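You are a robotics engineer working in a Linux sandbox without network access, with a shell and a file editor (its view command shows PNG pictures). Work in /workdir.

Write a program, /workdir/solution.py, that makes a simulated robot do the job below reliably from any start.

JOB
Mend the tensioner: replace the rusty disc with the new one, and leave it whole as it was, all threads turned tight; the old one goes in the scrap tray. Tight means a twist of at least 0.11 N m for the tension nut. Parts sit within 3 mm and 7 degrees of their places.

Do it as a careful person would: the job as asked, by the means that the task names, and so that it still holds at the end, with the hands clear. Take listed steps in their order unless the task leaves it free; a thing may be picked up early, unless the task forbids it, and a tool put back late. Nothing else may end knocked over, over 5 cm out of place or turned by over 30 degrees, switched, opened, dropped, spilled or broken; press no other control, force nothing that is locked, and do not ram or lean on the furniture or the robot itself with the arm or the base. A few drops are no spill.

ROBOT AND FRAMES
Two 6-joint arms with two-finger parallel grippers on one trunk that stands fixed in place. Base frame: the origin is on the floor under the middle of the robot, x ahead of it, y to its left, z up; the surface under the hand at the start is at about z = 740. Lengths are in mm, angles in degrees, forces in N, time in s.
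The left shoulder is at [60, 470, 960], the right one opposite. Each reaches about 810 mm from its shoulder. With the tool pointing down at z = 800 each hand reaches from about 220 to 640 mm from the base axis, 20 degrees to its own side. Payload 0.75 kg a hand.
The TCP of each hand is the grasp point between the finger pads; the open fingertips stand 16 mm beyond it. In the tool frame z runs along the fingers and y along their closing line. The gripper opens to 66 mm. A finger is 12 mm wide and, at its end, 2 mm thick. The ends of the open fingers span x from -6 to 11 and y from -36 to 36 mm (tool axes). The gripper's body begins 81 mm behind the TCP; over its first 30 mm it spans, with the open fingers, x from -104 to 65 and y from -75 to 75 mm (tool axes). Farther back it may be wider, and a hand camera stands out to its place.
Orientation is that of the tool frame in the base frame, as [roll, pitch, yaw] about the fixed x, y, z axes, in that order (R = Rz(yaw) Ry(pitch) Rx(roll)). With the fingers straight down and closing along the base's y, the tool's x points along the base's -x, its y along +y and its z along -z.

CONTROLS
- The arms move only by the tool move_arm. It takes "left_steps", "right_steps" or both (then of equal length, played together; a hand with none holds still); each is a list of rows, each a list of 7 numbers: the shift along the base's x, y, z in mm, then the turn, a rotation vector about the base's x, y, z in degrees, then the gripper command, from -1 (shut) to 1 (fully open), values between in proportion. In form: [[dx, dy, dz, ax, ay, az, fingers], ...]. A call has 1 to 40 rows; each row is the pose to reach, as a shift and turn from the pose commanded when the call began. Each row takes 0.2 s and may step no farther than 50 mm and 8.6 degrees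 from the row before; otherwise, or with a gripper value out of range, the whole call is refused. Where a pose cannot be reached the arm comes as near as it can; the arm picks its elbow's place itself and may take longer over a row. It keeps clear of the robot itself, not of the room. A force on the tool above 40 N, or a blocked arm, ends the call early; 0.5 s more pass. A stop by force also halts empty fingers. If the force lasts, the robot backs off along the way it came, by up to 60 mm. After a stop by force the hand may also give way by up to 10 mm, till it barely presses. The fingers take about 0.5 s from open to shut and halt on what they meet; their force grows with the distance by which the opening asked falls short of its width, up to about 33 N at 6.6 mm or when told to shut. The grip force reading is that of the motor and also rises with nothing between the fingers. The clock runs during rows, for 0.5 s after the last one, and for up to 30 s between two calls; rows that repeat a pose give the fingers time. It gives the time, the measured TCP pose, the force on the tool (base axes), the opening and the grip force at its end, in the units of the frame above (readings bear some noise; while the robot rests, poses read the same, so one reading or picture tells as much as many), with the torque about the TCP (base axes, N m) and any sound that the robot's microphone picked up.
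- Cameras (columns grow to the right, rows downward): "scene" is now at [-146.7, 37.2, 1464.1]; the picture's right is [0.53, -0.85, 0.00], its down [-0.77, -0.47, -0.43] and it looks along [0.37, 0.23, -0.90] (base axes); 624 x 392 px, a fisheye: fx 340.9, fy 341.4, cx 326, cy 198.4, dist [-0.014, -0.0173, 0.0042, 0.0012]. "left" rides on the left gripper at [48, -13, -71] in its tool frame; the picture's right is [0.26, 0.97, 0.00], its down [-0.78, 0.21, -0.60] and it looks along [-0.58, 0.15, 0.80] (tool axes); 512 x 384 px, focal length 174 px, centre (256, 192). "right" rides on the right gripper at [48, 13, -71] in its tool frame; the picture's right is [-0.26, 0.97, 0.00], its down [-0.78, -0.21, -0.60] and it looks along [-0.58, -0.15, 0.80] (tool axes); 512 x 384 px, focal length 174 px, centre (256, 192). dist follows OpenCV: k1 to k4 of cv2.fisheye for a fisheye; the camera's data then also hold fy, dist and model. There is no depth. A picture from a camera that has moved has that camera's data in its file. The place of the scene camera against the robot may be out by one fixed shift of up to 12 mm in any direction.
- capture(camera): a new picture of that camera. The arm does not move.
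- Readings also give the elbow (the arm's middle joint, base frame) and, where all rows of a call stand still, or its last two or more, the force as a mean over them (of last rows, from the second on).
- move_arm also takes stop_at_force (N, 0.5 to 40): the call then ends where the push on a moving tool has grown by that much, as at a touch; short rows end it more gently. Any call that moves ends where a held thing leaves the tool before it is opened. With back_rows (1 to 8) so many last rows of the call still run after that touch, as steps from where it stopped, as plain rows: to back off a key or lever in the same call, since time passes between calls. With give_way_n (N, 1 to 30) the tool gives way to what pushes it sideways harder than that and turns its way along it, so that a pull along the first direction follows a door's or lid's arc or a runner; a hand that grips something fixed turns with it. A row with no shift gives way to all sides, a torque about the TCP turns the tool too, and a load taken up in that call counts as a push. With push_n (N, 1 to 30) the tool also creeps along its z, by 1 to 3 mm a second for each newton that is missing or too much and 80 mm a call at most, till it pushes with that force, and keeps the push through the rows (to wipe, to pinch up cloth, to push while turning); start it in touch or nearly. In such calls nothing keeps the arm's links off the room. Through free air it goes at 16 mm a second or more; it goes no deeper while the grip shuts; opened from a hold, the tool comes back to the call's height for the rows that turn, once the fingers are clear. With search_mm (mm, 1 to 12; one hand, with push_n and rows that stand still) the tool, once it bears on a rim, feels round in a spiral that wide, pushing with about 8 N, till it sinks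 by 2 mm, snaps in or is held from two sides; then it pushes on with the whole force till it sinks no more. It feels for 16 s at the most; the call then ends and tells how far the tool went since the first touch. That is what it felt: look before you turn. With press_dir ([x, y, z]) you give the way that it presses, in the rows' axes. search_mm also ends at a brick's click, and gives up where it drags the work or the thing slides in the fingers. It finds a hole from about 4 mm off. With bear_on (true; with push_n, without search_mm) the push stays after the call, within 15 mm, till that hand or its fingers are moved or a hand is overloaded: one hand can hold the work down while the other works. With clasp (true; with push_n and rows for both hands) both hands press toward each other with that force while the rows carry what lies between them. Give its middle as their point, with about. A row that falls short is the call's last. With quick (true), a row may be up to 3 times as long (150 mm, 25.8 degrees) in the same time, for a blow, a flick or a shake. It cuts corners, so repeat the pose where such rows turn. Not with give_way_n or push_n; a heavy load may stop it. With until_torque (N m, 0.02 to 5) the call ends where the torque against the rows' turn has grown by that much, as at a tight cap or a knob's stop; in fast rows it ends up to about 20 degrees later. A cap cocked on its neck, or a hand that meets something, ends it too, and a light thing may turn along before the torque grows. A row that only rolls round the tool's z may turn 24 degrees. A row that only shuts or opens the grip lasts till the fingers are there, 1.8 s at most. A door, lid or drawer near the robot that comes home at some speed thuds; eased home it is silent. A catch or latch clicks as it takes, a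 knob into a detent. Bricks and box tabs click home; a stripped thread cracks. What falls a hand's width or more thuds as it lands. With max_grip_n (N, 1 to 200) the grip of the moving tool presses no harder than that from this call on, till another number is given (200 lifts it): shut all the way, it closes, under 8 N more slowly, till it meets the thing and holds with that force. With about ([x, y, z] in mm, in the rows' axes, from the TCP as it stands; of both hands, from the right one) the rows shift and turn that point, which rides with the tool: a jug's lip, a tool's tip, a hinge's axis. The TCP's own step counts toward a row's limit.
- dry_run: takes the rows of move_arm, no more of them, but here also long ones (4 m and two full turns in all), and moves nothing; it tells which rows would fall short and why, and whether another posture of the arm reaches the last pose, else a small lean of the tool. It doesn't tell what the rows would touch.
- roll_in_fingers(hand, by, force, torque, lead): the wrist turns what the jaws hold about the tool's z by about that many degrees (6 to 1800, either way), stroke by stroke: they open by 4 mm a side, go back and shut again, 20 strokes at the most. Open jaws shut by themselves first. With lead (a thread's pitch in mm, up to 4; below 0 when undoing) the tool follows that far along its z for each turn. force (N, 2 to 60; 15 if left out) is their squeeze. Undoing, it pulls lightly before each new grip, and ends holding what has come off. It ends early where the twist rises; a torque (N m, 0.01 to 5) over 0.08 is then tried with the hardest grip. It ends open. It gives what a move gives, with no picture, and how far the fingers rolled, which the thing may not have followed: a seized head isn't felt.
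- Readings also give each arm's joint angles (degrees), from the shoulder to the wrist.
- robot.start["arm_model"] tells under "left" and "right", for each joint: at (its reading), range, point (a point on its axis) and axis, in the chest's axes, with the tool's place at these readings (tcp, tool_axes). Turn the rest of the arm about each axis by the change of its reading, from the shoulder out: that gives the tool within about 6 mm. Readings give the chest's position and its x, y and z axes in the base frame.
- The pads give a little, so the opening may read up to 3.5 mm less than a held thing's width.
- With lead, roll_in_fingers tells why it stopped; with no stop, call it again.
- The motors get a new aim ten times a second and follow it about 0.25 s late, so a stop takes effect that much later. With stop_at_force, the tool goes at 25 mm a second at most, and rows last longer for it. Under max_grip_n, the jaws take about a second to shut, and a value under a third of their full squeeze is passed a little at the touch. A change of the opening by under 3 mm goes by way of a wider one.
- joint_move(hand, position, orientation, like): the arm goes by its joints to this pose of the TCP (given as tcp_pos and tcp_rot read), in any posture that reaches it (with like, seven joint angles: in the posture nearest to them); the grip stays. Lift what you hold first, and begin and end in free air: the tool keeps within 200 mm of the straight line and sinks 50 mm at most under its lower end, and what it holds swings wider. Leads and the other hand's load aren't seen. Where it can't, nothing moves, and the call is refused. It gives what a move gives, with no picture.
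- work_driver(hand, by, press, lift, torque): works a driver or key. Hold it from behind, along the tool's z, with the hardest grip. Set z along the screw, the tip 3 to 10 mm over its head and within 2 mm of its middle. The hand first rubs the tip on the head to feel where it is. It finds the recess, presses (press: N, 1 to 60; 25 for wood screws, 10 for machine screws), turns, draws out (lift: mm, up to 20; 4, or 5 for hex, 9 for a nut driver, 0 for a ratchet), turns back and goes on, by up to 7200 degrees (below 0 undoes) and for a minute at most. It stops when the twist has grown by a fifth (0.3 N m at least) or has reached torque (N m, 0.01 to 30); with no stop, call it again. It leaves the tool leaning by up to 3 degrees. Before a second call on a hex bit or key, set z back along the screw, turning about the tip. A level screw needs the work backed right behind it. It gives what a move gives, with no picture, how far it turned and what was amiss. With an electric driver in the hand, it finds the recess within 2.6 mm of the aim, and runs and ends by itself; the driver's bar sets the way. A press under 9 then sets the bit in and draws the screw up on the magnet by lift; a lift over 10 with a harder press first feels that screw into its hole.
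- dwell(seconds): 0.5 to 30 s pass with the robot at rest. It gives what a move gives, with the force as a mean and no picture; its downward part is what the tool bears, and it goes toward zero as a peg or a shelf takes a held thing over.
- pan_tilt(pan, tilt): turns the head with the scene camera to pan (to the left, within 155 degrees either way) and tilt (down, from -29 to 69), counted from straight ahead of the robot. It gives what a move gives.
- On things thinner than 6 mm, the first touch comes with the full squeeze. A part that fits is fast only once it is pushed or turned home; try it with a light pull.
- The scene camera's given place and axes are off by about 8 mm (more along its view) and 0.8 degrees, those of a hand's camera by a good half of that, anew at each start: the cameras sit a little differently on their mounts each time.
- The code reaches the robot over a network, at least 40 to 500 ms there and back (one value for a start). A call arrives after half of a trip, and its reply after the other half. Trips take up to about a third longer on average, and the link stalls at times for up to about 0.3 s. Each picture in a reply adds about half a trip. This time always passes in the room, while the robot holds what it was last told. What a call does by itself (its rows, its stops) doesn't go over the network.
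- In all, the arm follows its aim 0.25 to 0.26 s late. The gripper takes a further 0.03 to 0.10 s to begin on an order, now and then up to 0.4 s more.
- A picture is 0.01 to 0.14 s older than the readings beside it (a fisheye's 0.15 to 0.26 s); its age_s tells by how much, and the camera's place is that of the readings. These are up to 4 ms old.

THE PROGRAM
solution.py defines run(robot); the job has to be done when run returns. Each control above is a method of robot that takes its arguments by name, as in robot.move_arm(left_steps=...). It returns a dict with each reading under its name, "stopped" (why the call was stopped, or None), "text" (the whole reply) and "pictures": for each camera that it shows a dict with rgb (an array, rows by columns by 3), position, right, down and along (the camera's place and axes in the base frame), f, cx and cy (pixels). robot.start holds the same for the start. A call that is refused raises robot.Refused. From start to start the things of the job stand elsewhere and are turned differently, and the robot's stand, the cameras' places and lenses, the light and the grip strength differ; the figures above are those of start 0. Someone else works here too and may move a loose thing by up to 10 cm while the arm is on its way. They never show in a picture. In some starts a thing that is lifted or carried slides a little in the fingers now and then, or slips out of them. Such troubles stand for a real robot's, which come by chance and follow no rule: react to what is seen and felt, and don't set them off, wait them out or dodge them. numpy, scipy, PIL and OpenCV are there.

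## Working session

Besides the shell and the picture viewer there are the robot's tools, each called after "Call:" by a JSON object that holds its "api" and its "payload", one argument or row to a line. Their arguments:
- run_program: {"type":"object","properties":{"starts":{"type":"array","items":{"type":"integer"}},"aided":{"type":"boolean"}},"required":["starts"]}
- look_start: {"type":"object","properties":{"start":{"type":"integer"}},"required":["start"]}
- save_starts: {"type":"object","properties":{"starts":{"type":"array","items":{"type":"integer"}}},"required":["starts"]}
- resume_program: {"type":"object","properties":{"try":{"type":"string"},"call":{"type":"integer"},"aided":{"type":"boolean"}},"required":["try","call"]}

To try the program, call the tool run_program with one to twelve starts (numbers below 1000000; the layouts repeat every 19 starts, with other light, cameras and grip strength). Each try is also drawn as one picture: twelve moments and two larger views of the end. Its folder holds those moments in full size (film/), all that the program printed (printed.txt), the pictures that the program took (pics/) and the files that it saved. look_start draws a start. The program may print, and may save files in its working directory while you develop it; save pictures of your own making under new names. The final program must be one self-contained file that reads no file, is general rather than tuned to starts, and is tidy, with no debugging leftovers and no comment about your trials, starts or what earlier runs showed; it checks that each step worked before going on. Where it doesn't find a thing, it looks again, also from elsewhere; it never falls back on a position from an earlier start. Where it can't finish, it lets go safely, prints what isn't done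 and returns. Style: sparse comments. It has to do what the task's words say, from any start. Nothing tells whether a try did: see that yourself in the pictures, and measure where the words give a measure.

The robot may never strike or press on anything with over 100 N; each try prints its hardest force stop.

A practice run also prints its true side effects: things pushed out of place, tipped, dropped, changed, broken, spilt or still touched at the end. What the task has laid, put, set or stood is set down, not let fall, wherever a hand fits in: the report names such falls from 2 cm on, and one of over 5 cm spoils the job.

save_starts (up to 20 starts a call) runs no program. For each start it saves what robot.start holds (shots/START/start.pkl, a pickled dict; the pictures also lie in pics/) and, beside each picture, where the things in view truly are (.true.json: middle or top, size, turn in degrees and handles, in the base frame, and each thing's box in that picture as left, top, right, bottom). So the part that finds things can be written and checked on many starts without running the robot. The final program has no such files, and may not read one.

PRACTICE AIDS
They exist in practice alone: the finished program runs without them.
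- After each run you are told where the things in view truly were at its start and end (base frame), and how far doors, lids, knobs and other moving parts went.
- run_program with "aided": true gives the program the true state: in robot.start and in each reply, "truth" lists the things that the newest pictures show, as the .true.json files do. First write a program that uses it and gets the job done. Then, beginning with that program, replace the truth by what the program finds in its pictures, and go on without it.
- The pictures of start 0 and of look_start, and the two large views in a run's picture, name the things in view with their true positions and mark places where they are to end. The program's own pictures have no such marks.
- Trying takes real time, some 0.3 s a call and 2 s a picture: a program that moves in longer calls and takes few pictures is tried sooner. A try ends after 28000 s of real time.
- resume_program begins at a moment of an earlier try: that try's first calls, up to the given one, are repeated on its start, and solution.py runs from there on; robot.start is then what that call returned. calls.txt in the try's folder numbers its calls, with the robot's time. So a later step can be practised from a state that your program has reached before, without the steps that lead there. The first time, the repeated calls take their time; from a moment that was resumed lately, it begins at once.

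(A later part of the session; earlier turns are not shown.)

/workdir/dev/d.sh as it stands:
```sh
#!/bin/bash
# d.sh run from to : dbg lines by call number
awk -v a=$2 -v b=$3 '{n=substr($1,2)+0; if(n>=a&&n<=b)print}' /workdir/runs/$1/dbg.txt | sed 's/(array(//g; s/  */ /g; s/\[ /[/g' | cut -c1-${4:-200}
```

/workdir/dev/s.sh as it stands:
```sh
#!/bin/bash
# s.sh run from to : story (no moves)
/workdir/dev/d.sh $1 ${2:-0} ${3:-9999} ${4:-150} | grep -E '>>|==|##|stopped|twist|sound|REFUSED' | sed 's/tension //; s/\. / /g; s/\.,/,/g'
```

View /workdir/pics/a.png

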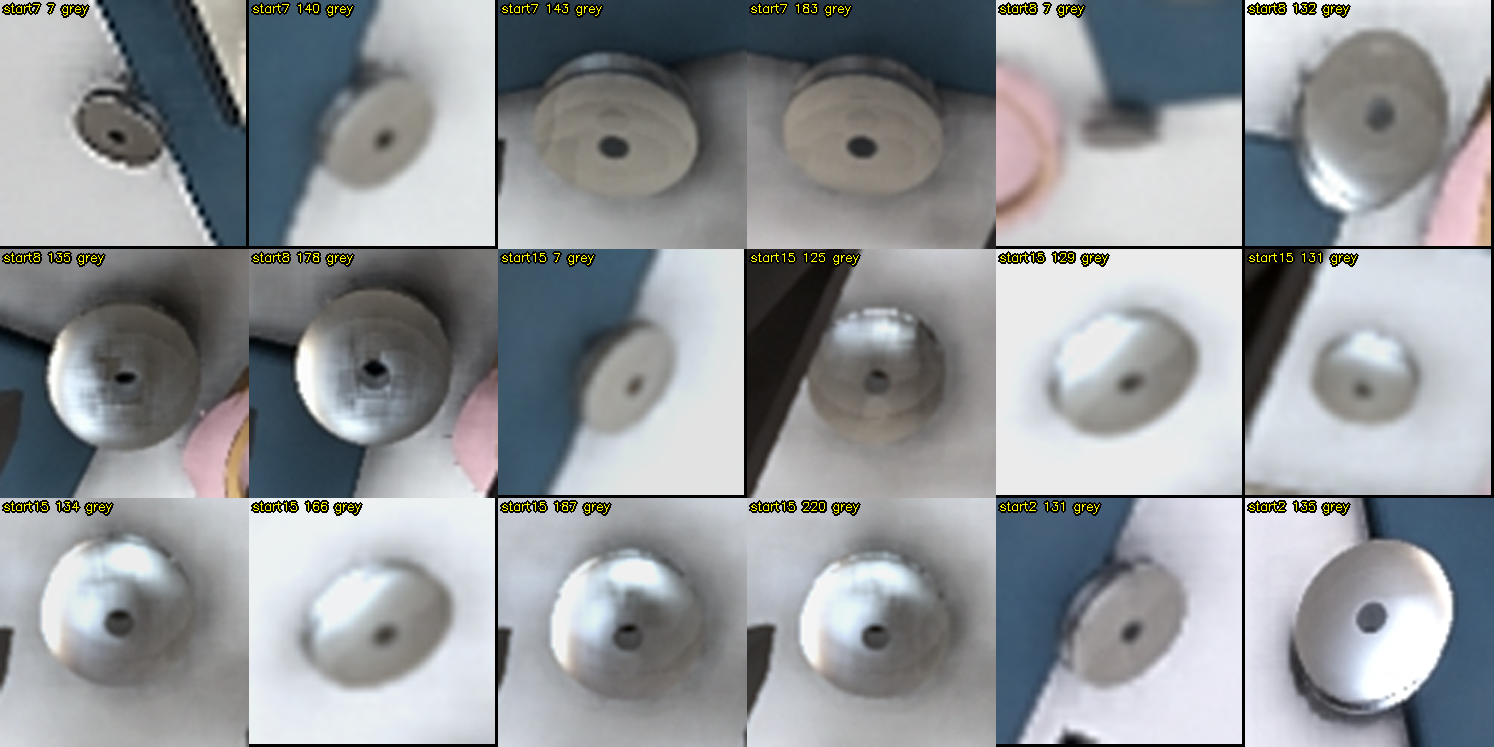

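```bash
cd /workdir && dev/d.sh 021_start7 259 266 200 | cut -c1-190; echo; dev/d.sh 021_start17 150 160 150; echo; dev/d.sh 021_start28 62 65 150; echo; dev/s.sh 021_start3 155 172 | cut -c1-110; dev/s.sh 021_start1 176 181 | cut -c1-110; tail -2 runs/021_start7/calls.txt | cut -c1-200
```

```text
[259 575s] look right 155/55 tcp [-36.67 -9.45 919.71] shift [-0.26 -0.75 0.09] tilt [-0.78 -0.72] gap 46.6 block [-7.03 -8.92 3.44] [-7., -9., 795.]), -86.0, 0)
[259 575s] == see rusty disc True err [1.4 -1.9 -2.3] tilt 0/0 0.76
[259 575s] == see tension nut True err [-0.8 0.8 -0.8] tilt 0/0 0.83
[259 575s] == see new disc True err [4.1 2.5 -4.8] tilt 17/19 0.88
[259 575s] == tray [2.08 -137.14 90.63] [0., -135., 759.]), -90.0, 0)
[259 575s] >> pick new disc
[260 578s] ! move_arm None ['stops so far: 5, the hardest at 40 N']
[260 578s] mv r 3 tcp [-35.6 -8.6 945.8] err [1.1 0.8 -0.5] dq [0. -0.41 -4.34 -0. 4.76 0.02] miss [-0.11 0.38 -0.58 0.17 0.2 -0.18] F [8.8, 13.7, 4.8] g 46.6
[261 580s] ! joint_move None ['stops so far: 5, the hardest at 40 N']
[262 581s] ! move_arm None ['stops so far: 5, the hardest at 40 N']
[263 588s] ! move_arm None ['left hand out of reach, approached as far as the arm can: row 36 (row 36: joint 6 at its end (1 is at the shoulder); short by 10.0 mm and 6.0 degrees)', 'stops s
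[264 597s] ! move_arm None ['stops so far: 5, the hardest at 40 N']
[265 602s] ! move_arm None ['left hand out of reach, approached as far as the arm can: row 22 (row 22: joint 6 at its end (1 is at the shoulder); short by 4.0 mm and 5.0 degrees)', 'stops so
[265 602s] mv l 102 tcp [71.8 100.7 783.4] err [-10.4 38.5 -6.6] dq [27.98 74.61 -70.03 7.74 -5.87 -131.77] miss [-2.31 1.94 -2.04 0.17 10.9 -12.54] F [-27.4, 24.1, 3.2] g 47.9
[266 602s] look left 54/0 tcp [74.03 100.95 783.2 ] shift [2.26 0.29 -0.18] tilt [-12.14 1.09] gap 47.9 block [-6.83 -10.04 3.66] [-7., -9., 795.]), -86.0, 0)
[266 602s] == see new disc False [80., 57., 750.]), -163.0, 19) 0.32
[266 602s] == see new disc False [80., 57., 750.]), -163.0, 19) 0.06
[266 602s] == tray [2.08 -137.14 90.63] [0., -135., 759.]), -90.0, 0)
[266 602s] >> locate new disc
[266 602s] REFUSED move_arm row 1 steps farther than a row can; nothing moved
[266 602s] >> finish
[266 602s] REFUSED move_arm row 1 steps farther than a row can; nothing moved

[150 270s] look right 124/47 tcp [-1.87 -3.54 870.6 ] shift [-0.66 -1.08 -0.17] tilt [4.73 4.67] gap 38.5 block [0.66 -3.25 4.48] [0., -3., 795.]), -8
[150 270s] == on_post spring cup True err [0.7 -0.3 -0.2] tilt 0/0 [0., -3., 814.]), -87.0, 0) 0.00
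[151 272s] mv r 3 tcp [-0.6 -2.3 825.3] err [-2.3 -0. -2.1] dq [-0.11 3.06 2.43 -0.09 -5.65 0.05] miss [0.2 -0.01 0.4 -0.17 -0.01 0.08] F [-10.7, -10.
[152 274s] mv r 1 tcp [0.9 -0.9 830. ] err [-0.7 1.4 2.6] dq [-0.14 -0.19 0. 0. -0.35 0. ] miss [0.15 -0.3 0.09 -0.01 -0.06 0.3 ] F [-8.9, -7.2, -1.4]
[153 275s] mv r 1 tcp [1.5 -0.5 827. ] err [-0.1 1.8 -0.3] dq [-0.15 0.25 0. 0. -0.02 0. ] miss [0.13 0.05 0.01 -0.01 -0.37 -0.01] F [13.9, 12.1, 0.5]
[154 276s] mv r 1 tcp [1.6 -1.2 827.3] err [0. 1.1 0.4] dq [-0.13 0. 0. 0. 0.33 0. ] miss [0.08 -0.01 -0.04 -0. -0.17 0.18] F [14.4, 13.7, 0.5] g 38.5
[155 278s] mv r 1 tcp [0.5 -2.1 824.7] err [-1.1 0.2 -2.5] dq [-0.08 0. 0. 0. 0.23 0. ] miss [0.08 -0.03 0.53 0.01 -0.47 -0.1 ] F [-7.5, -6.5, -2.5] g
[156 279s] mv r 1 tcp [1. -2.4 824. ] err [-0.6 -0.1 -3.4] dq [-0.09 -0.25 0. 0. -0.02 0. ] miss [0.03 0.22 0.22 -0. -0.29 -0.08] F [1.0, 1.4, -2.6] g
[157 281s] mv r 1 tcp [1.6 -2. 825.2] err [0. 0.3 -2.2] dq [-0.03 -0.33 0. 0. 0.08 0. ] miss [0.02 0.28 -0.13 -0. -0.09 -0. ] F [0.1, 1.1, -3.0] g 38.
[158 282s] mv r 1 tcp [2.5 -1. 831.7] err [0.9 1.3 4.3] dq [-0.02 -0.22 0. 0. 0.21 0. ] miss [0.03 0.07 -0.97 0. 0.74 0. ] F [-11.7, -10.6, -1.3] g 38
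[159 284s] mv r 1 tcp [1.2 -2.5 823.4] err [-0.5 -0.2 -4. ] dq [-0.03 0.41 0. 0. 0.16 0. ] miss [0.01 0.42 -0.08 0.01 -0.05 -0.01] F [14.6, 15.0, -1.5
[160 285s] ## SLIP in pull_off spring cup check_grip gap 32.3 [[-1., -3., 814.]), -87.0, 0)]

[64 114s] mv r 4 tcp [-1.2 -6.8 851.1] err [-2.1 -2.4 -6.3] dq [0. -0.3 -0.76 -0. 1.06 0.02] miss [0.02 0.29 0.59 -0.05 0.05 -0.01] F [-0.1, 0.2, -3.7
[65 114s] look right 121/33 tcp [0.87 -8.43 850.6 ] shift [2.05 -1.58 -0.46] tilt [2.11 3.83] gap 29.0 block [4.07 -4.38 -6.13] [3., -11., 795.]), -96
[65 114s] == on_post tension nut False [3., -10., 847.]), -158.0, 0) 0.17
[65 114s] ## SLIP in unscrew nut_height gap 29.0 []

[155 318s] == in_hand rusty disc [3.4 0.31 12.36] off 7.7 err [-1 0.2 1.5] tilt 2/0 0.75
[155 318s] >> scrap rusty disc
[157 325s] == in_hand rusty disc [2.89 0.05 13.04] off 7.2 err [-0.8 0.4 1.8] tilt 1/2 0.72
[157 325s] >> park rusty disc
[159 329s] == in_hand rusty disc [3.21 0.23 12.61] off 7.4 err [-0.8 0.7 1.8] tilt 0/2 0.74
[159 329s] == tray None [0, -135, 759.]), -90.0, 0)
[161 333s] == in_hand rusty disc [3.14 0.04 12.58] off 7.2 err [-0.3 0.9 1.6] tilt 1/1 0.66
[161 333s] == see nut True err [-0.7 0.9 0.4] tilt 0/0 0.99
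[161 333s] == tray [6.39 -135.19 90.06] [0, -135, 759.]), -90.0, 0)
[163 337s] == in_hand rusty disc [3.75 0.29 11.63] off 7.1 err [-1.4 -0.3 2.1] tilt 0/1 0.79
[163 337s] >> set_down rusty disc
[170 350s] == see rusty disc True err [-0.3 -0.1 0.2] tilt 0/0 0.91
[172 356s] == see spring cup True err [0.5 1.1 -0 ] tilt 0/0 0.68
[172 356s] == see spring True err [-0.3 1 0.4] tilt 0/0 0.89
[172 356s] == see nut True err [-0.9 -0.8 -0.1] tilt 0/0 0.96
[172 356s] == tray [1.85 -137.56 90.96] [0, -135, 759.]), -90.0, 0)
[172 356s] >> pick rusty disc
[176 329s] == see spring True err [0.1 0.7 0.6] tilt 0/0 0.89
[179 333s] == in_hand spring [3 0.01 14.08] off 0.4 err [0.4 0.2 0.3] tilt 0/0 0.62
[179 333s] >> put_on spring
[181 338s] == in_hand spring [0.8 0.23 17.73] off 15.7 err [0.7 1.9 -1.8] tilt 16/0 0.40
[181 338s] >> park spring
265 601.9 s move_arm
266 602.0 s capture
```

```bash
cd /workdir && wc -l src/*.py && cat src/10_base.py src/20_view.py
```

```text
   80 src/10_base.py
  208 src/20_view.py
  234 src/30_parts.py
  280 src/40_arm.py
  603 src/50_job.py
 1405 total
"""Mend the thread tensioner: strip the post, scrap the rusty disc, rebuild with the new one.

Positions are in the kit frame (mm): origin on the floor under the post, x toward the
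board's nearer long edge, z up. The hand cameras tie each arm to that frame.
"""
from contextlib import suppress
from dataclasses import dataclass, field
from functools import partial

import cv2
import numpy as np
from scipy.spatial.transform import Rotation

TABLE, BOARD, PLATE, POST_TOP = 740.0, 748.0, 782.3, 841.0
BOARD_LO, BOARD_HI = (-130.0, -190.0, TABLE), (70.0, 190.0, BOARD)
PLATE_LO, PLATE_HI = (-29.95, -44.95, 768.0), (29.95, 44.95, PLATE)
BOARD_BOX, PLATE_BOX = (BOARD_LO, BOARD_HI, 0.5, (36, 68)), (PLATE_LO, PLATE_HI, 1.55, (16, 24))
TRAY_FLOOR, TRAY_RIM = 752.0, 770.0
TRAY_BOX = ((-45.0, -55.0, BOARD), (45.0, 55.0, TRAY_RIM), 1.0, (16, 20))
BOARD_TINT = np.array([0.72, 1.0, 1.2])
ZONE = ((-230, -300), (180, 300))
OPEN, TIP = 66.0, 16.3
UP = np.array([0.0, 0.0, 1.0])
JOINTS = [0, 1, 3, 4, 5, 6]


class Trouble(Exception):
    """A step that could not be done."""


class Slip(Exception):
    """A part is not where it was thought to be."""


def rot(vector):
    return cv2.Rodrigues(np.radians(np.array(vector, float)))[0]


def rotvec(matrix):
    return Rotation.from_matrix(matrix).as_rotvec(degrees=True)


def from_rpy(angles):
    return Rotation.from_euler("xyz", angles, degrees=True).as_matrix()


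def from_axes(axes):
    u, _, v = np.linalg.svd(np.array(axes, float).T)
    return u @ v


def down(heading, lean=0.0):
    """Fingers down, the hand camera looking toward this heading, the tips leaning that way."""
    return rot([0, 0, heading]) @ np.diag([-1.0, 1.0, -1.0]) @ rot([0, -lean, 0])


def norm(v):
    return np.linalg.norm(v, axis=-1)


def unit(v):
    return v / (norm(v)[..., None] + 1e-12)


def angle_between(a, b):
    return np.degrees(np.arccos(np.clip(a @ b, -1, 1)))


def robust_fit(residuals, x, prior, information, scale, sigma, rounds=4):
    """Gauss-Newton with Cauchy weights and a Gaussian prior; gives x and its information."""
    x = np.array(x, float)
    for _ in range(rounds):
        r = residuals(x)
        jac = np.array([(residuals(x + 0.01 * e) - r) / 0.01 for e in np.eye(len(x))]).T
        weighted = jac.T / (1 + (r / scale) ** 2) / sigma ** 2
        total = weighted @ jac + information
        x -= np.linalg.solve(total, weighted @ r + information @ (x - prior))
    return x, total


class View:
    """A picture with its camera's place and axes."""

    def __init__(self, picture):
        self.rgb = np.asarray(picture["rgb"], np.float32)
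        self.mask = np.zeros(self.rgb.shape[:2], np.uint8)
        self.focal = np.array([picture["f"], picture.get("fy", picture["f"])])
        self.centre = np.array([picture["cx"], picture["cy"]]) - 0.5
        self.dist = picture["dist"] if picture.get("model") == "fisheye" else None
        self.pose = (np.array(picture["position"], float),
                     from_axes([picture["right"], picture["down"], picture["along"]]))

    def balance(self, cast):
        self.rgb = np.minimum(self.rgb / cast, 255 / cast.max()).astype(np.float32)

    def project(self, points, pose=None):
        place, axes = pose or self.pose
        local = (points - place) @ axes
        flat = local[..., :2] / np.maximum(local[..., 2:], 1e-2)
        if self.dist is not None:
            angle = np.arctan(norm(flat))[..., None]
            bend = 1 + sum(k * angle ** (2 * i + 2) for i, k in enumerate(self.dist))
            flat = unit(flat) * angle * bend
        return flat * self.focal + self.centre

    def hide(self, corners):
        """Note that a convex thing with these corners covers part of the picture."""
        hull = cv2.convexHull(self.project(corners).round().astype(np.int32))
        cv2.fillConvexPoly(self.mask, hull, 255)
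        cv2.polylines(self.mask, [hull], True, 255, 2)

    def hidden(self, pixels):
        return (self.sample(pixels[None], self.mask)[0] > 0) | ~self.inside(pixels)

    def inside(self, pixels, margin=3):
        size = np.array(self.rgb.shape[1::-1])
        return ((pixels > margin) & (pixels < size - 1 - margin)).all(-1)

    def sample(self, pixels, image=None):
        grid = np.clip(pixels, -9, 9999).astype(np.float32)
        return cv2.remap(self.rgb if image is None else image, grid[..., 0], grid[..., 1],
                         cv2.INTER_LINEAR, borderMode=cv2.BORDER_CONSTANT)

    def misfit(self, points, pixels, normals, pose=None):
        return ((self.project(points, pose) - pixels) * normals).sum(1)

    def edges(self, outline, reach, strength, pose=None):
        """Seek the strongest edge across each outline sample: pixels, normals, found."""
        points, tangents, outward = outline
        pixels = self.project(points, pose)
        normals = unit(self.project(points + 0.1 * tangents, pose) - pixels)[:, ::-1] * [1, -1]
        side = ((self.project(points + 0.1 * outward, pose) - pixels) * normals).sum(1)
        normals *= np.sign(side)[:, None]
        steps = np.arange(-reach - 3.5, reach + 3.6, 0.5)
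        line = pixels[:, None] + steps[:, None] * normals[:, None]
        colour = self.sample(line)
        slope, valid = strength(colour[:, :-10], colour[:, 6:-4] - colour[:, 4:-6], colour[:, 10:])
        peak = (slope >= np.roll(slope, 1, 1)) & (slope >= np.roll(slope, -1, 1))
        score = np.where(valid & peak & self.inside(line[:, 5:-5]), slope, 0)[:, 2:-2]
        best = score.argmax(1) + 2
        around = np.arange(-2, 3)
        weight = np.take_along_axis(slope, best[:, None] + around, 1)
        weight = np.maximum(weight - 0.4 * weight[:, 2:3], 0)
        offset = steps[5:-5][best] + 0.5 * (weight @ around) / (weight.sum(1) + 1e-6)
        return pixels + offset[:, None] * normals, normals, score.max(1) > 7


def blueness(colour):
    return (colour[..., 2] - colour[..., 0]) / (colour[..., 2] + colour[..., 0] + 10)


def board_edge(inner, step, outer):
    valid = ((blueness(inner) > blueness(outer) + 0.1) & (inner[..., 2] > 35)
             & (outer[..., 0] > inner[..., 0] + 45) & (outer[..., 1] > 0.8 * outer[..., 0]))
    return step[..., 0], valid


def plate_edge(inner, step, outer):
    valid = ((blueness(outer) > blueness(inner) + 0.07) & (outer[..., 2] > 40)
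             & (inner[..., 0] > outer[..., 0] + 20) & (inner[..., 1] > 70))
    return -step[..., 0], valid


def finger_edge(inner, step, outer):
    return step.mean(-1), (inner.max(-1) < 70) & (outer.max(-1) > 60)


def box_outline(eye, lo, hi, radius, counts):
    """Samples of the silhouette along the four sides of a box with rounded edges."""
    points, tangents, outward = [], [], []
    for across, along in ((0, 1), (1, 0)):
        for sign, edge in ((-1, lo[across] + radius), (1, hi[across] - radius)):
            p = np.zeros((counts[along], 3))
            p[:, across] = edge
            p[:, along] = np.linspace(lo[along] + 6, hi[along] - 6, counts[along])
            p[:, 2] = lo[2] + radius if sign * (eye[across] - edge) > radius else hi[2] - radius
            t = np.tile(np.eye(3)[along], (len(p), 1))
            n = unit(np.cross(p - eye, t))
            n *= sign * np.sign(n[:, across:across + 1])
            points.append(p + radius * n)
            tangents.append(t)
            outward.append(n)
    return np.vstack(points), np.vstack(tangents), np.vstack(outward)


def seen_from(pose, spot):
    """A pose as seen from a thing that stands at spot = (x, y, yaw)."""
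    axes = rot([0, 0, spot[2]])
    return (pose[0] - [spot[0], spot[1], 0]) @ axes, axes.T @ pose[1]


def box_edges(view, pose, reach, box, strength):
    """Points of a box's outline with the edge pixels found for them and their normals."""
    outline = box_outline(pose[0], *box)
    if strength is plate_edge:
        outline = tuple(part[outline[2][:, 2] > -0.02] for part in outline)
    pixels, normals, found = view.edges(outline, reach, strength, pose)
    return outline[0][found], pixels[found], normals[found]


def colour_cast(view):
    """How far the board's colour is off in each channel."""
    rim, _, outward = box_outline(9999 * UP, *BOARD_BOX)
    inner, outer = view.sample(view.project(np.array([rim - 8 * outward, rim + 15 * outward])))
    inner = inner[board_edge(inner, inner, outer)[1]]
    return np.median(inner / (inner[:, 1:2] + 0.1), 0) / BOARD_TINT if len(inner) > 30 else np.ones(3)


def finger_outline(gap):
    """Samples of the fingertips' silhouette in the tool frame."""
    points, tangents, outward = [], [], []
    for s in (-1, 1):
        y = s * gap / 2
        for start, along, lengths, out in (
                ([8.56, y + 2.52 * s, 14.97], [0.195, 0.454 * s, -1], (2, 16, 10), [0, s, 0.5]),
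                ([8.56, y, 14.97], [-1, 0, 0], (3, 7, 4), [0, 0, 1]),
                ([-1.05, y + 0.04 * s, 14.96], [-0.361, 0.101 * s, -1], (3, 22, 10), [-1, 0, 0.5])):
            for length in np.linspace(*lengths):
                points.append(np.add(start, length * np.array(along)))
                tangents.append(along)
                outward.append(out)
    return np.array(points), np.array(tangents, float), np.array(outward, float)


def fit_mount(view, given):
    """The hand camera's true pose in the tool frame, from the fully open fingers."""
    outline = finger_outline(OPEN)
    information = np.diag(1 / np.array([8, 8, 8, 0.25, 0.25, 0.25]) ** 2)
    x = np.zeros(6)

    def pose(x):
        return given[0] + x[:3], rot(x[3:]) @ given[1]

    def misfit(x):
        return view.misfit(outline[0], pixels, normals, pose(x))[found]

    for reach in (16, 10, 5, 2):
        pixels, normals, found = view.edges(outline, reach, finger_edge, pose(x))
        x, _ = robust_fit(misfit, x, 0, information, reach / 5, reach / 5)
    return pose(x) if (np.abs(misfit(x)) < 0.5).sum() >= 32 else None


def top_view(view, height, lo, hi, step):
    """The picture laid on a level plane: colours and the points they belong to."""
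    x, y = np.meshgrid(np.arange(lo[0], hi[0], step), np.arange(lo[1], hi[1], step), indexing="ij")
    points = np.stack([x, y, np.full(x.shape, height)], -1)
    return view.sample(view.project(points)), points


def largest_blob(mask):
    count, labels, stats, _ = cv2.connectedComponentsWithStats(mask.astype(np.uint8))
    return labels == 1 + stats[1:, cv2.CC_STAT_AREA].argmax() if count > 1 else mask


def rim_contrast(view, light, shifts, axes, lo, hi):
    """Brightness outside less that inside along a box's rim, for each place of the box."""
    rim, _, outward = box_outline(9999 * UP, lo, hi, 0.5, (8, 12))
    outer, inner = (view.sample(view.project(shifts[:, None] + (rim + d * outward) @ axes.T), light)
                    for d in (5, -5))
    return outer - inner


def find_kit(view):
    """The kit frame in the base frame (origin, axes) from the scene camera, or None."""
    colour, points = top_view(view, BOARD, (100, -600), (800, 600), 2.0)
    table = np.median(colour[colour.min(-1) >= np.percentile(colour.min(-1), 75)], 0) + 1
    colour = colour * table[1] / table
    blue = (blueness(colour) > 0.15) & (colour[..., 1] > 1.17 * colour[..., 0]) & (colour[..., 2] > 45)
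    blue = largest_blob(cv2.morphologyEx(blue.astype(np.uint8), cv2.MORPH_OPEN, np.ones((3, 3))) > 0)
    if blue.sum() < 3500:
        return None
    middle, size, angle = cv2.minAreaRect(points[blue][:, :2].astype(np.float32))
    if not 330 < max(size) < 430:
        return None
    angle += 90 if size[0] > size[1] else 0
    light = cv2.GaussianBlur(view.rgb.min(-1), (0, 0), 0.8)
    shifts = np.array([(middle[0] + x, middle[1] + y, 0)
                       for x in range(-70, 71, 2) for y in range(-70, 71, 2)])
    best = (0, None)
    for yaw in (angle, angle + 180):
        axes, score = rot([0, 0, yaw]), 0
        for lo, hi, sign in ((BOARD_LO, BOARD_HI, 1), (PLATE_LO, PLATE_HI, -1)):
            score = score + np.clip(sign * rim_contrast(view, light, shifts, axes, lo, hi), -20, 120).mean(1)
        if score.max() > best[0]:
            best = (score.max(), (shifts[score.argmax()], axes))
    return best[1] if best[0] > 70 else None
```

```bash
cd /workdir && cat src/30_parts.py
```

```text
@dataclass(eq=False)
class Part:
    """A round part; rim and hole are what shows of it, measured from its middle."""
    name: str
    radius: float
    height: float
    seat: float  # height of its middle on the post
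    hold: tuple  # its middle in the tool frame when gripped
    rim: tuple  # radius, lower and upper end
    hole: tuple  # radius, height
    hues: tuple
    place: np.ndarray = None
    axis: np.ndarray = None
    on_post: bool = True
    decoys: list = field(default_factory=list)  # places where a closer look did not find it

    def depth(self, axis):
        """How far it reaches below its middle."""
        return self.height / 2 * abs(axis[2]) + self.radius * norm(axis[:2])


def frame(axis):
    first = unit(np.cross([0.3, 1, 0.01], axis))
    return np.array([first, np.cross(axis, first), axis]).T


def ring(axis, count):
    angle = np.arange(count) * 2 * np.pi / count
    return np.c_[np.cos(angle), np.sin(angle)] @ frame(axis)[:, :2].T


def rim_outline(part, place, axis, eye):
    """Samples of a part's silhouette: two arcs and two straight sides."""
    radius, low, high = part.rim
    sight = eye - place
    near, far = (high, low) if sight @ axis > 0 else (low, high)
    spokes = ring(axis, 48)
    ends = np.where(spokes @ sight > radius, far, near)
    points, tangents = [place + radius * spokes + np.outer(ends, axis)], [np.cross(axis, spokes)]
    level = sight - (sight @ axis) * axis
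    count = int((high - low) * norm(level) / norm(sight) / 2)
    if norm(level) > radius and count:
        for sign in (-1, 1):
            spoke = rot(axis * sign * np.degrees(np.arccos(radius / norm(level)))) @ unit(level)
            points.append(place + radius * spoke + np.outer(np.linspace(low, high, count + 2)[1:-1], axis))
            tangents.append(np.tile(axis, (count, 1)))
    points = np.vstack(points)
    return points, np.vstack(tangents), points - place


def hole_outline(part, place, axis, eye):
    facing = unit(eye - place) @ axis
    spokes = ring(axis, 20)
    return place + np.sign(facing) * part.hole[1] * axis + part.hole[0] * spokes, np.cross(axis, spokes), spokes


def rim_edge(inner, step, outer):
    """Against the board the hue tells, whatever the shadows; elsewhere the contrast."""
    blue = blueness(outer) > 0.13
    hue = (step[..., 2] * outer[..., 0] - step[..., 0] * outer[..., 2]) / (outer[..., 0] + outer[..., 2] + 10) ** 2
    towards = (step * unit(outer - inner)).sum(-1) / (outer.max(-1) + 10)
    light = (outer[..., 0] > 110) & (outer[..., 0] > inner[..., 0] + 15)
    red = is_red(outer) & ~is_red(inner)
    return np.where(blue, 600 * hue, np.where(red, 150, 70) * towards), blue | light | red


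def hole_edge(inner, step, outer):
    rise = 200 * step / (inner + outer + 30).max(-1, keepdims=True)
    return np.maximum(rise.max(-1), -0.7 * rise.min(-1)), True


def finger_points(gap, heights):
    return np.array([(x, side * (gap / 2 + y), TIP - h) for side in (-1, 1) for h in heights
                     for x in (-0.6 - 0.361 * h, 8.3 + 0.195 * h) for y in (0, 2 + 0.45 * h)])


def fit_part(view, part, place, axis, slack, tilt, reaches=(5, 3, 2, 1.5)):
    """Refine a part's pose by its edges: place, axis and the share of them that agree.

    slack is a matrix of how far it may have shifted (mm), tilt how far it may lean (degrees).
    """
    axes, eye, x = frame(axis), view.pose[0], np.zeros(5)
    information = np.diag([0, 0, 0, tilt ** -2.0, tilt ** -2.0])
    information[:3, :3] = np.linalg.inv(slack @ slack.T)

    def turn(x):
        return rot(axes[:, :2] @ x[3:])

    def misfit(x):
        return view.misfit(place + x[:3] + local @ turn(x).T, pixels, normals)[found]

    for reach in reaches:
        matches = []
        for shape, strength in ((rim_outline, rim_edge), (hole_outline, hole_edge)):
            outline = shape(part, place + x[:3], turn(x) @ axis, eye)
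            matches.append(((outline[0] - place - x[:3]) @ turn(x), *view.edges(outline, reach, strength)))
        local, pixels, normals, found = (np.concatenate(each) for each in zip(*matches))
        visible = ~view.hidden(pixels)
        found &= visible
        x, _ = robust_fit(misfit, x, 0, information, reach / 4, 0.3 + reach / 4, 3)
    return place + x[:3], turn(x) @ axis, (np.abs(misfit(x)) < 0.6).sum() / max(visible.sum(), 45)


def floor(spot):
    """Height of the board or the table under a spot."""
    spot = np.asarray(spot)[..., :2]
    return np.where(((spot > BOARD_LO[:2]) & (spot < BOARD_HI[:2])).all(-1), BOARD, TABLE)


def is_red(colour):
    red, green, blue = np.moveaxis(colour, -1, 0)
    return (red > 60) & (red > 1.7 * green) & (blue > 0.8 * green - 3)


def tray_edge(inner, step, outer):
    return step[..., 1] + step[..., 2] - step[..., 0], is_red(inner) & (outer[..., 0] < 1.3 * outer[..., 1])


def fit_box(view, spot, box, strength, reaches):
    """Refine where a box stands (x, y, yaw); also gives how many edge samples agree."""
    def misfit(spot):
        return view.misfit(*edges, seen_from(view.pose, spot))

    prior = np.array(spot, float)
    for reach in reaches:
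        edges = box_edges(view, seen_from(view.pose, spot), reach, box, strength)
        spot, _ = robust_fit(misfit, spot, prior, np.eye(3) / 400, reach / 4, 1, 3)
    return spot, (np.abs(misfit(spot)) < 1).sum()


def find_tray(view, known=None):
    colour, points = top_view(view, TRAY_RIM, *ZONE, 2.0)
    red = cv2.morphologyEx(is_red(colour).astype(np.uint8), cv2.MORPH_OPEN, np.ones((3, 3))) > 0
    red = largest_blob(red)
    starts = [] if known is None else [known]
    if red.sum() > 1100:
        middle, _, angle = cv2.minAreaRect(points[red][:, :2].astype(np.float32))
        starts += [(*middle, angle), (*middle, angle + 90)]
    spot, agreeing = max((fit_box(view, start, TRAY_BOX, tray_edge, (14, 8, 4, 2)) for start in starts),
                         key=lambda fit: fit[1], default=(None, 0))
    return spot if agreeing >= 32 else None


def find_block(view, known):
    """Where the block has got to, by its light plate on a dark foot."""
    light = cv2.GaussianBlur(view.rgb.min(-1), (0, 0), 1.0)
    shifts = np.array([(known[0] + x, known[1] + y, 0) for x in range(-110, 111, 4) for y in range(-110, 111, 4)])
    fits = []
    for yaw in known[2] + np.arange(-90, 90, 7.5):
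        score = -rim_contrast(view, light, shifts, rot(yaw * UP), PLATE_LO, PLATE_HI).clip(-70, 20).mean(1)
        fits.append((score.max(), *shifts[score.argmax(), :2], yaw))
    spot, agreeing = fit_box(view, max(fits)[1:], PLATE_BOX, plate_edge, (8, 4, 2))
    return spot if agreeing >= 25 else known


def hue_of(view, place):
    """The commonest kind of colour close round a point."""
    colour = view.sample(view.project(place + 6.5 * ring(unit(view.pose[0] - place), 36))[None])[0] + 2
    red, green, blue = colour.T
    kinds = np.select([(red > 1.45 * green) & (blue > 0.85 * green), red > 1.45 * green,
                       (green > 1.15 * blue) & (green > red), blueness(colour) > 0.14,
                       np.ptp(colour, axis=1) < 0.2 * green + 4],
                      ["red", "rust", "green", "blue", "grey"], "other").tolist()
    return max(kinds, key=kinds.count)


def stands_out(view, part, place, axis):
    """The share of a part's silhouette that shows against board, table or tray."""
    radius, low, high = part.rim
    rim = view.project(np.vstack([place + radius * ring(axis, 32) + end * axis for end in (low, high)]))
    middle, ways = rim.mean(0), ring(UP, 36)[:, :2]
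    reach = (((rim - middle) @ ways.T).max(0) / np.maximum(ways @ ways.T, 1e-3)).min(1)
    steps = max(2.5, 0.2 * reach.mean()) * np.array([[-1], [-0.5], [1]])
    pixels = middle + (reach + steps)[..., None] * ways
    *inner, outer = view.sample(pixels)
    plain = (blueness(outer) > 0.11) | is_red(outer) | (np.ptp(outer, axis=1) < 0.1 * outer[:, 1]) & (outer[:, 1] > 110)
    differs = (norm(inner - outer) > 0.13 * norm(outer)) | (blueness(np.array(inner)) < blueness(outer) - 0.1)
    visible = ~view.hidden(pixels[2])
    return (plain & differs.any(0) & visible).sum() / max(visible.sum(), 22)


def resting_poses(part, spot):
    """Ways in which a part may lie at a spot: axis and height of the middle."""
    ground = float(floor(spot))
    poses = [(UP, ground + part.height / 2)]
    spokes = ring(UP, 12)
    lower = floor(spot + part.radius * spokes) < BOARD
    if 0 < lower.sum() < len(lower):
        poses.append((unit(UP + 0.45 * unit(spokes[lower].sum(0))), BOARD - 2 + part.height / 2))
    if part.height > 0.7 * part.radius:
        poses += [(spoke, ground + part.radius) for spoke in spokes]
    return poses


def fit_loose(view, part, seen, expected):
    """The best fit of a part lying on the line of sight through a point, or None."""
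    eye, best = view.pose[0], (None, None, 0.45)
    for rest, height in resting_poses(part, seen):
        place = eye + (seen - eye) * (height - eye[2]) / (seen[2] - eye[2])
        place, axis, share = fit_part(view, part, place, rest, np.diag([6, 6, 2]), 10, (8, 5, 3, 2, 1.5))
        sliver = abs(unit(eye - place) @ axis) < 0.25 and part.height <= part.radius
        if (share > best[2] + 0.02 and hue_of(view, place) in part.hues and angle_between(axis, rest) < 25
                and stands_out(view, part, place, axis) > (0.5 if expected else 0.97 if sliver else 0.8)):
            best = (place, axis, share)
        if best[2] > 0.8:
            break
    return None if best[0] is None else best


def odd_spots(view, radius):
    """Points where something of about this size stands out from board, table or tray."""
    step = 1.5
    colour, points = top_view(view, BOARD, *ZONE, step)
    light = colour.mean(-1)
    table = cv2.medianBlur(light.astype(np.uint8), 61)
    on_board = floor(points) == BOARD
    white = ~on_board & (light > 0.88 * np.maximum(table, 150))
    odd = ~(white | is_red(colour) | (blueness(colour) > 0.13) & (light > 22))

    def mean(image, inner, outer):
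        span = np.arange(-int(outer / step), int(outer / step) + 1) * step
        kernel = (np.hypot(*np.meshgrid(span, span)) - (inner + outer) / 2) ** 2 <= (outer - inner) ** 2 / 4
        return cv2.filter2D(image.astype(np.float32), -1, kernel / kernel.sum())

    blob = mean(odd, 0, radius) - 1.5 * mean(odd, radius + 5, radius + 12)
    hole = 1 - (mean(light, 0, 2.5) + 10) / (mean(light, 5, 10) + 10)
    spots = []
    for response, least, height in ((blob, 0.25, BOARD + 7), (hole, 0.25, BOARD + 5)):
        peaks = np.argwhere((response == cv2.dilate(response, np.ones((15, 15)))) & (response > least))
        for i, j in sorted(peaks, key=lambda peak: -response[tuple(peak)])[:8]:
            spots.append(points[i, j] + (view.pose[0] - points[i, j]) * (height - BOARD) / (view.pose[0][2] - BOARD))
    return spots
```

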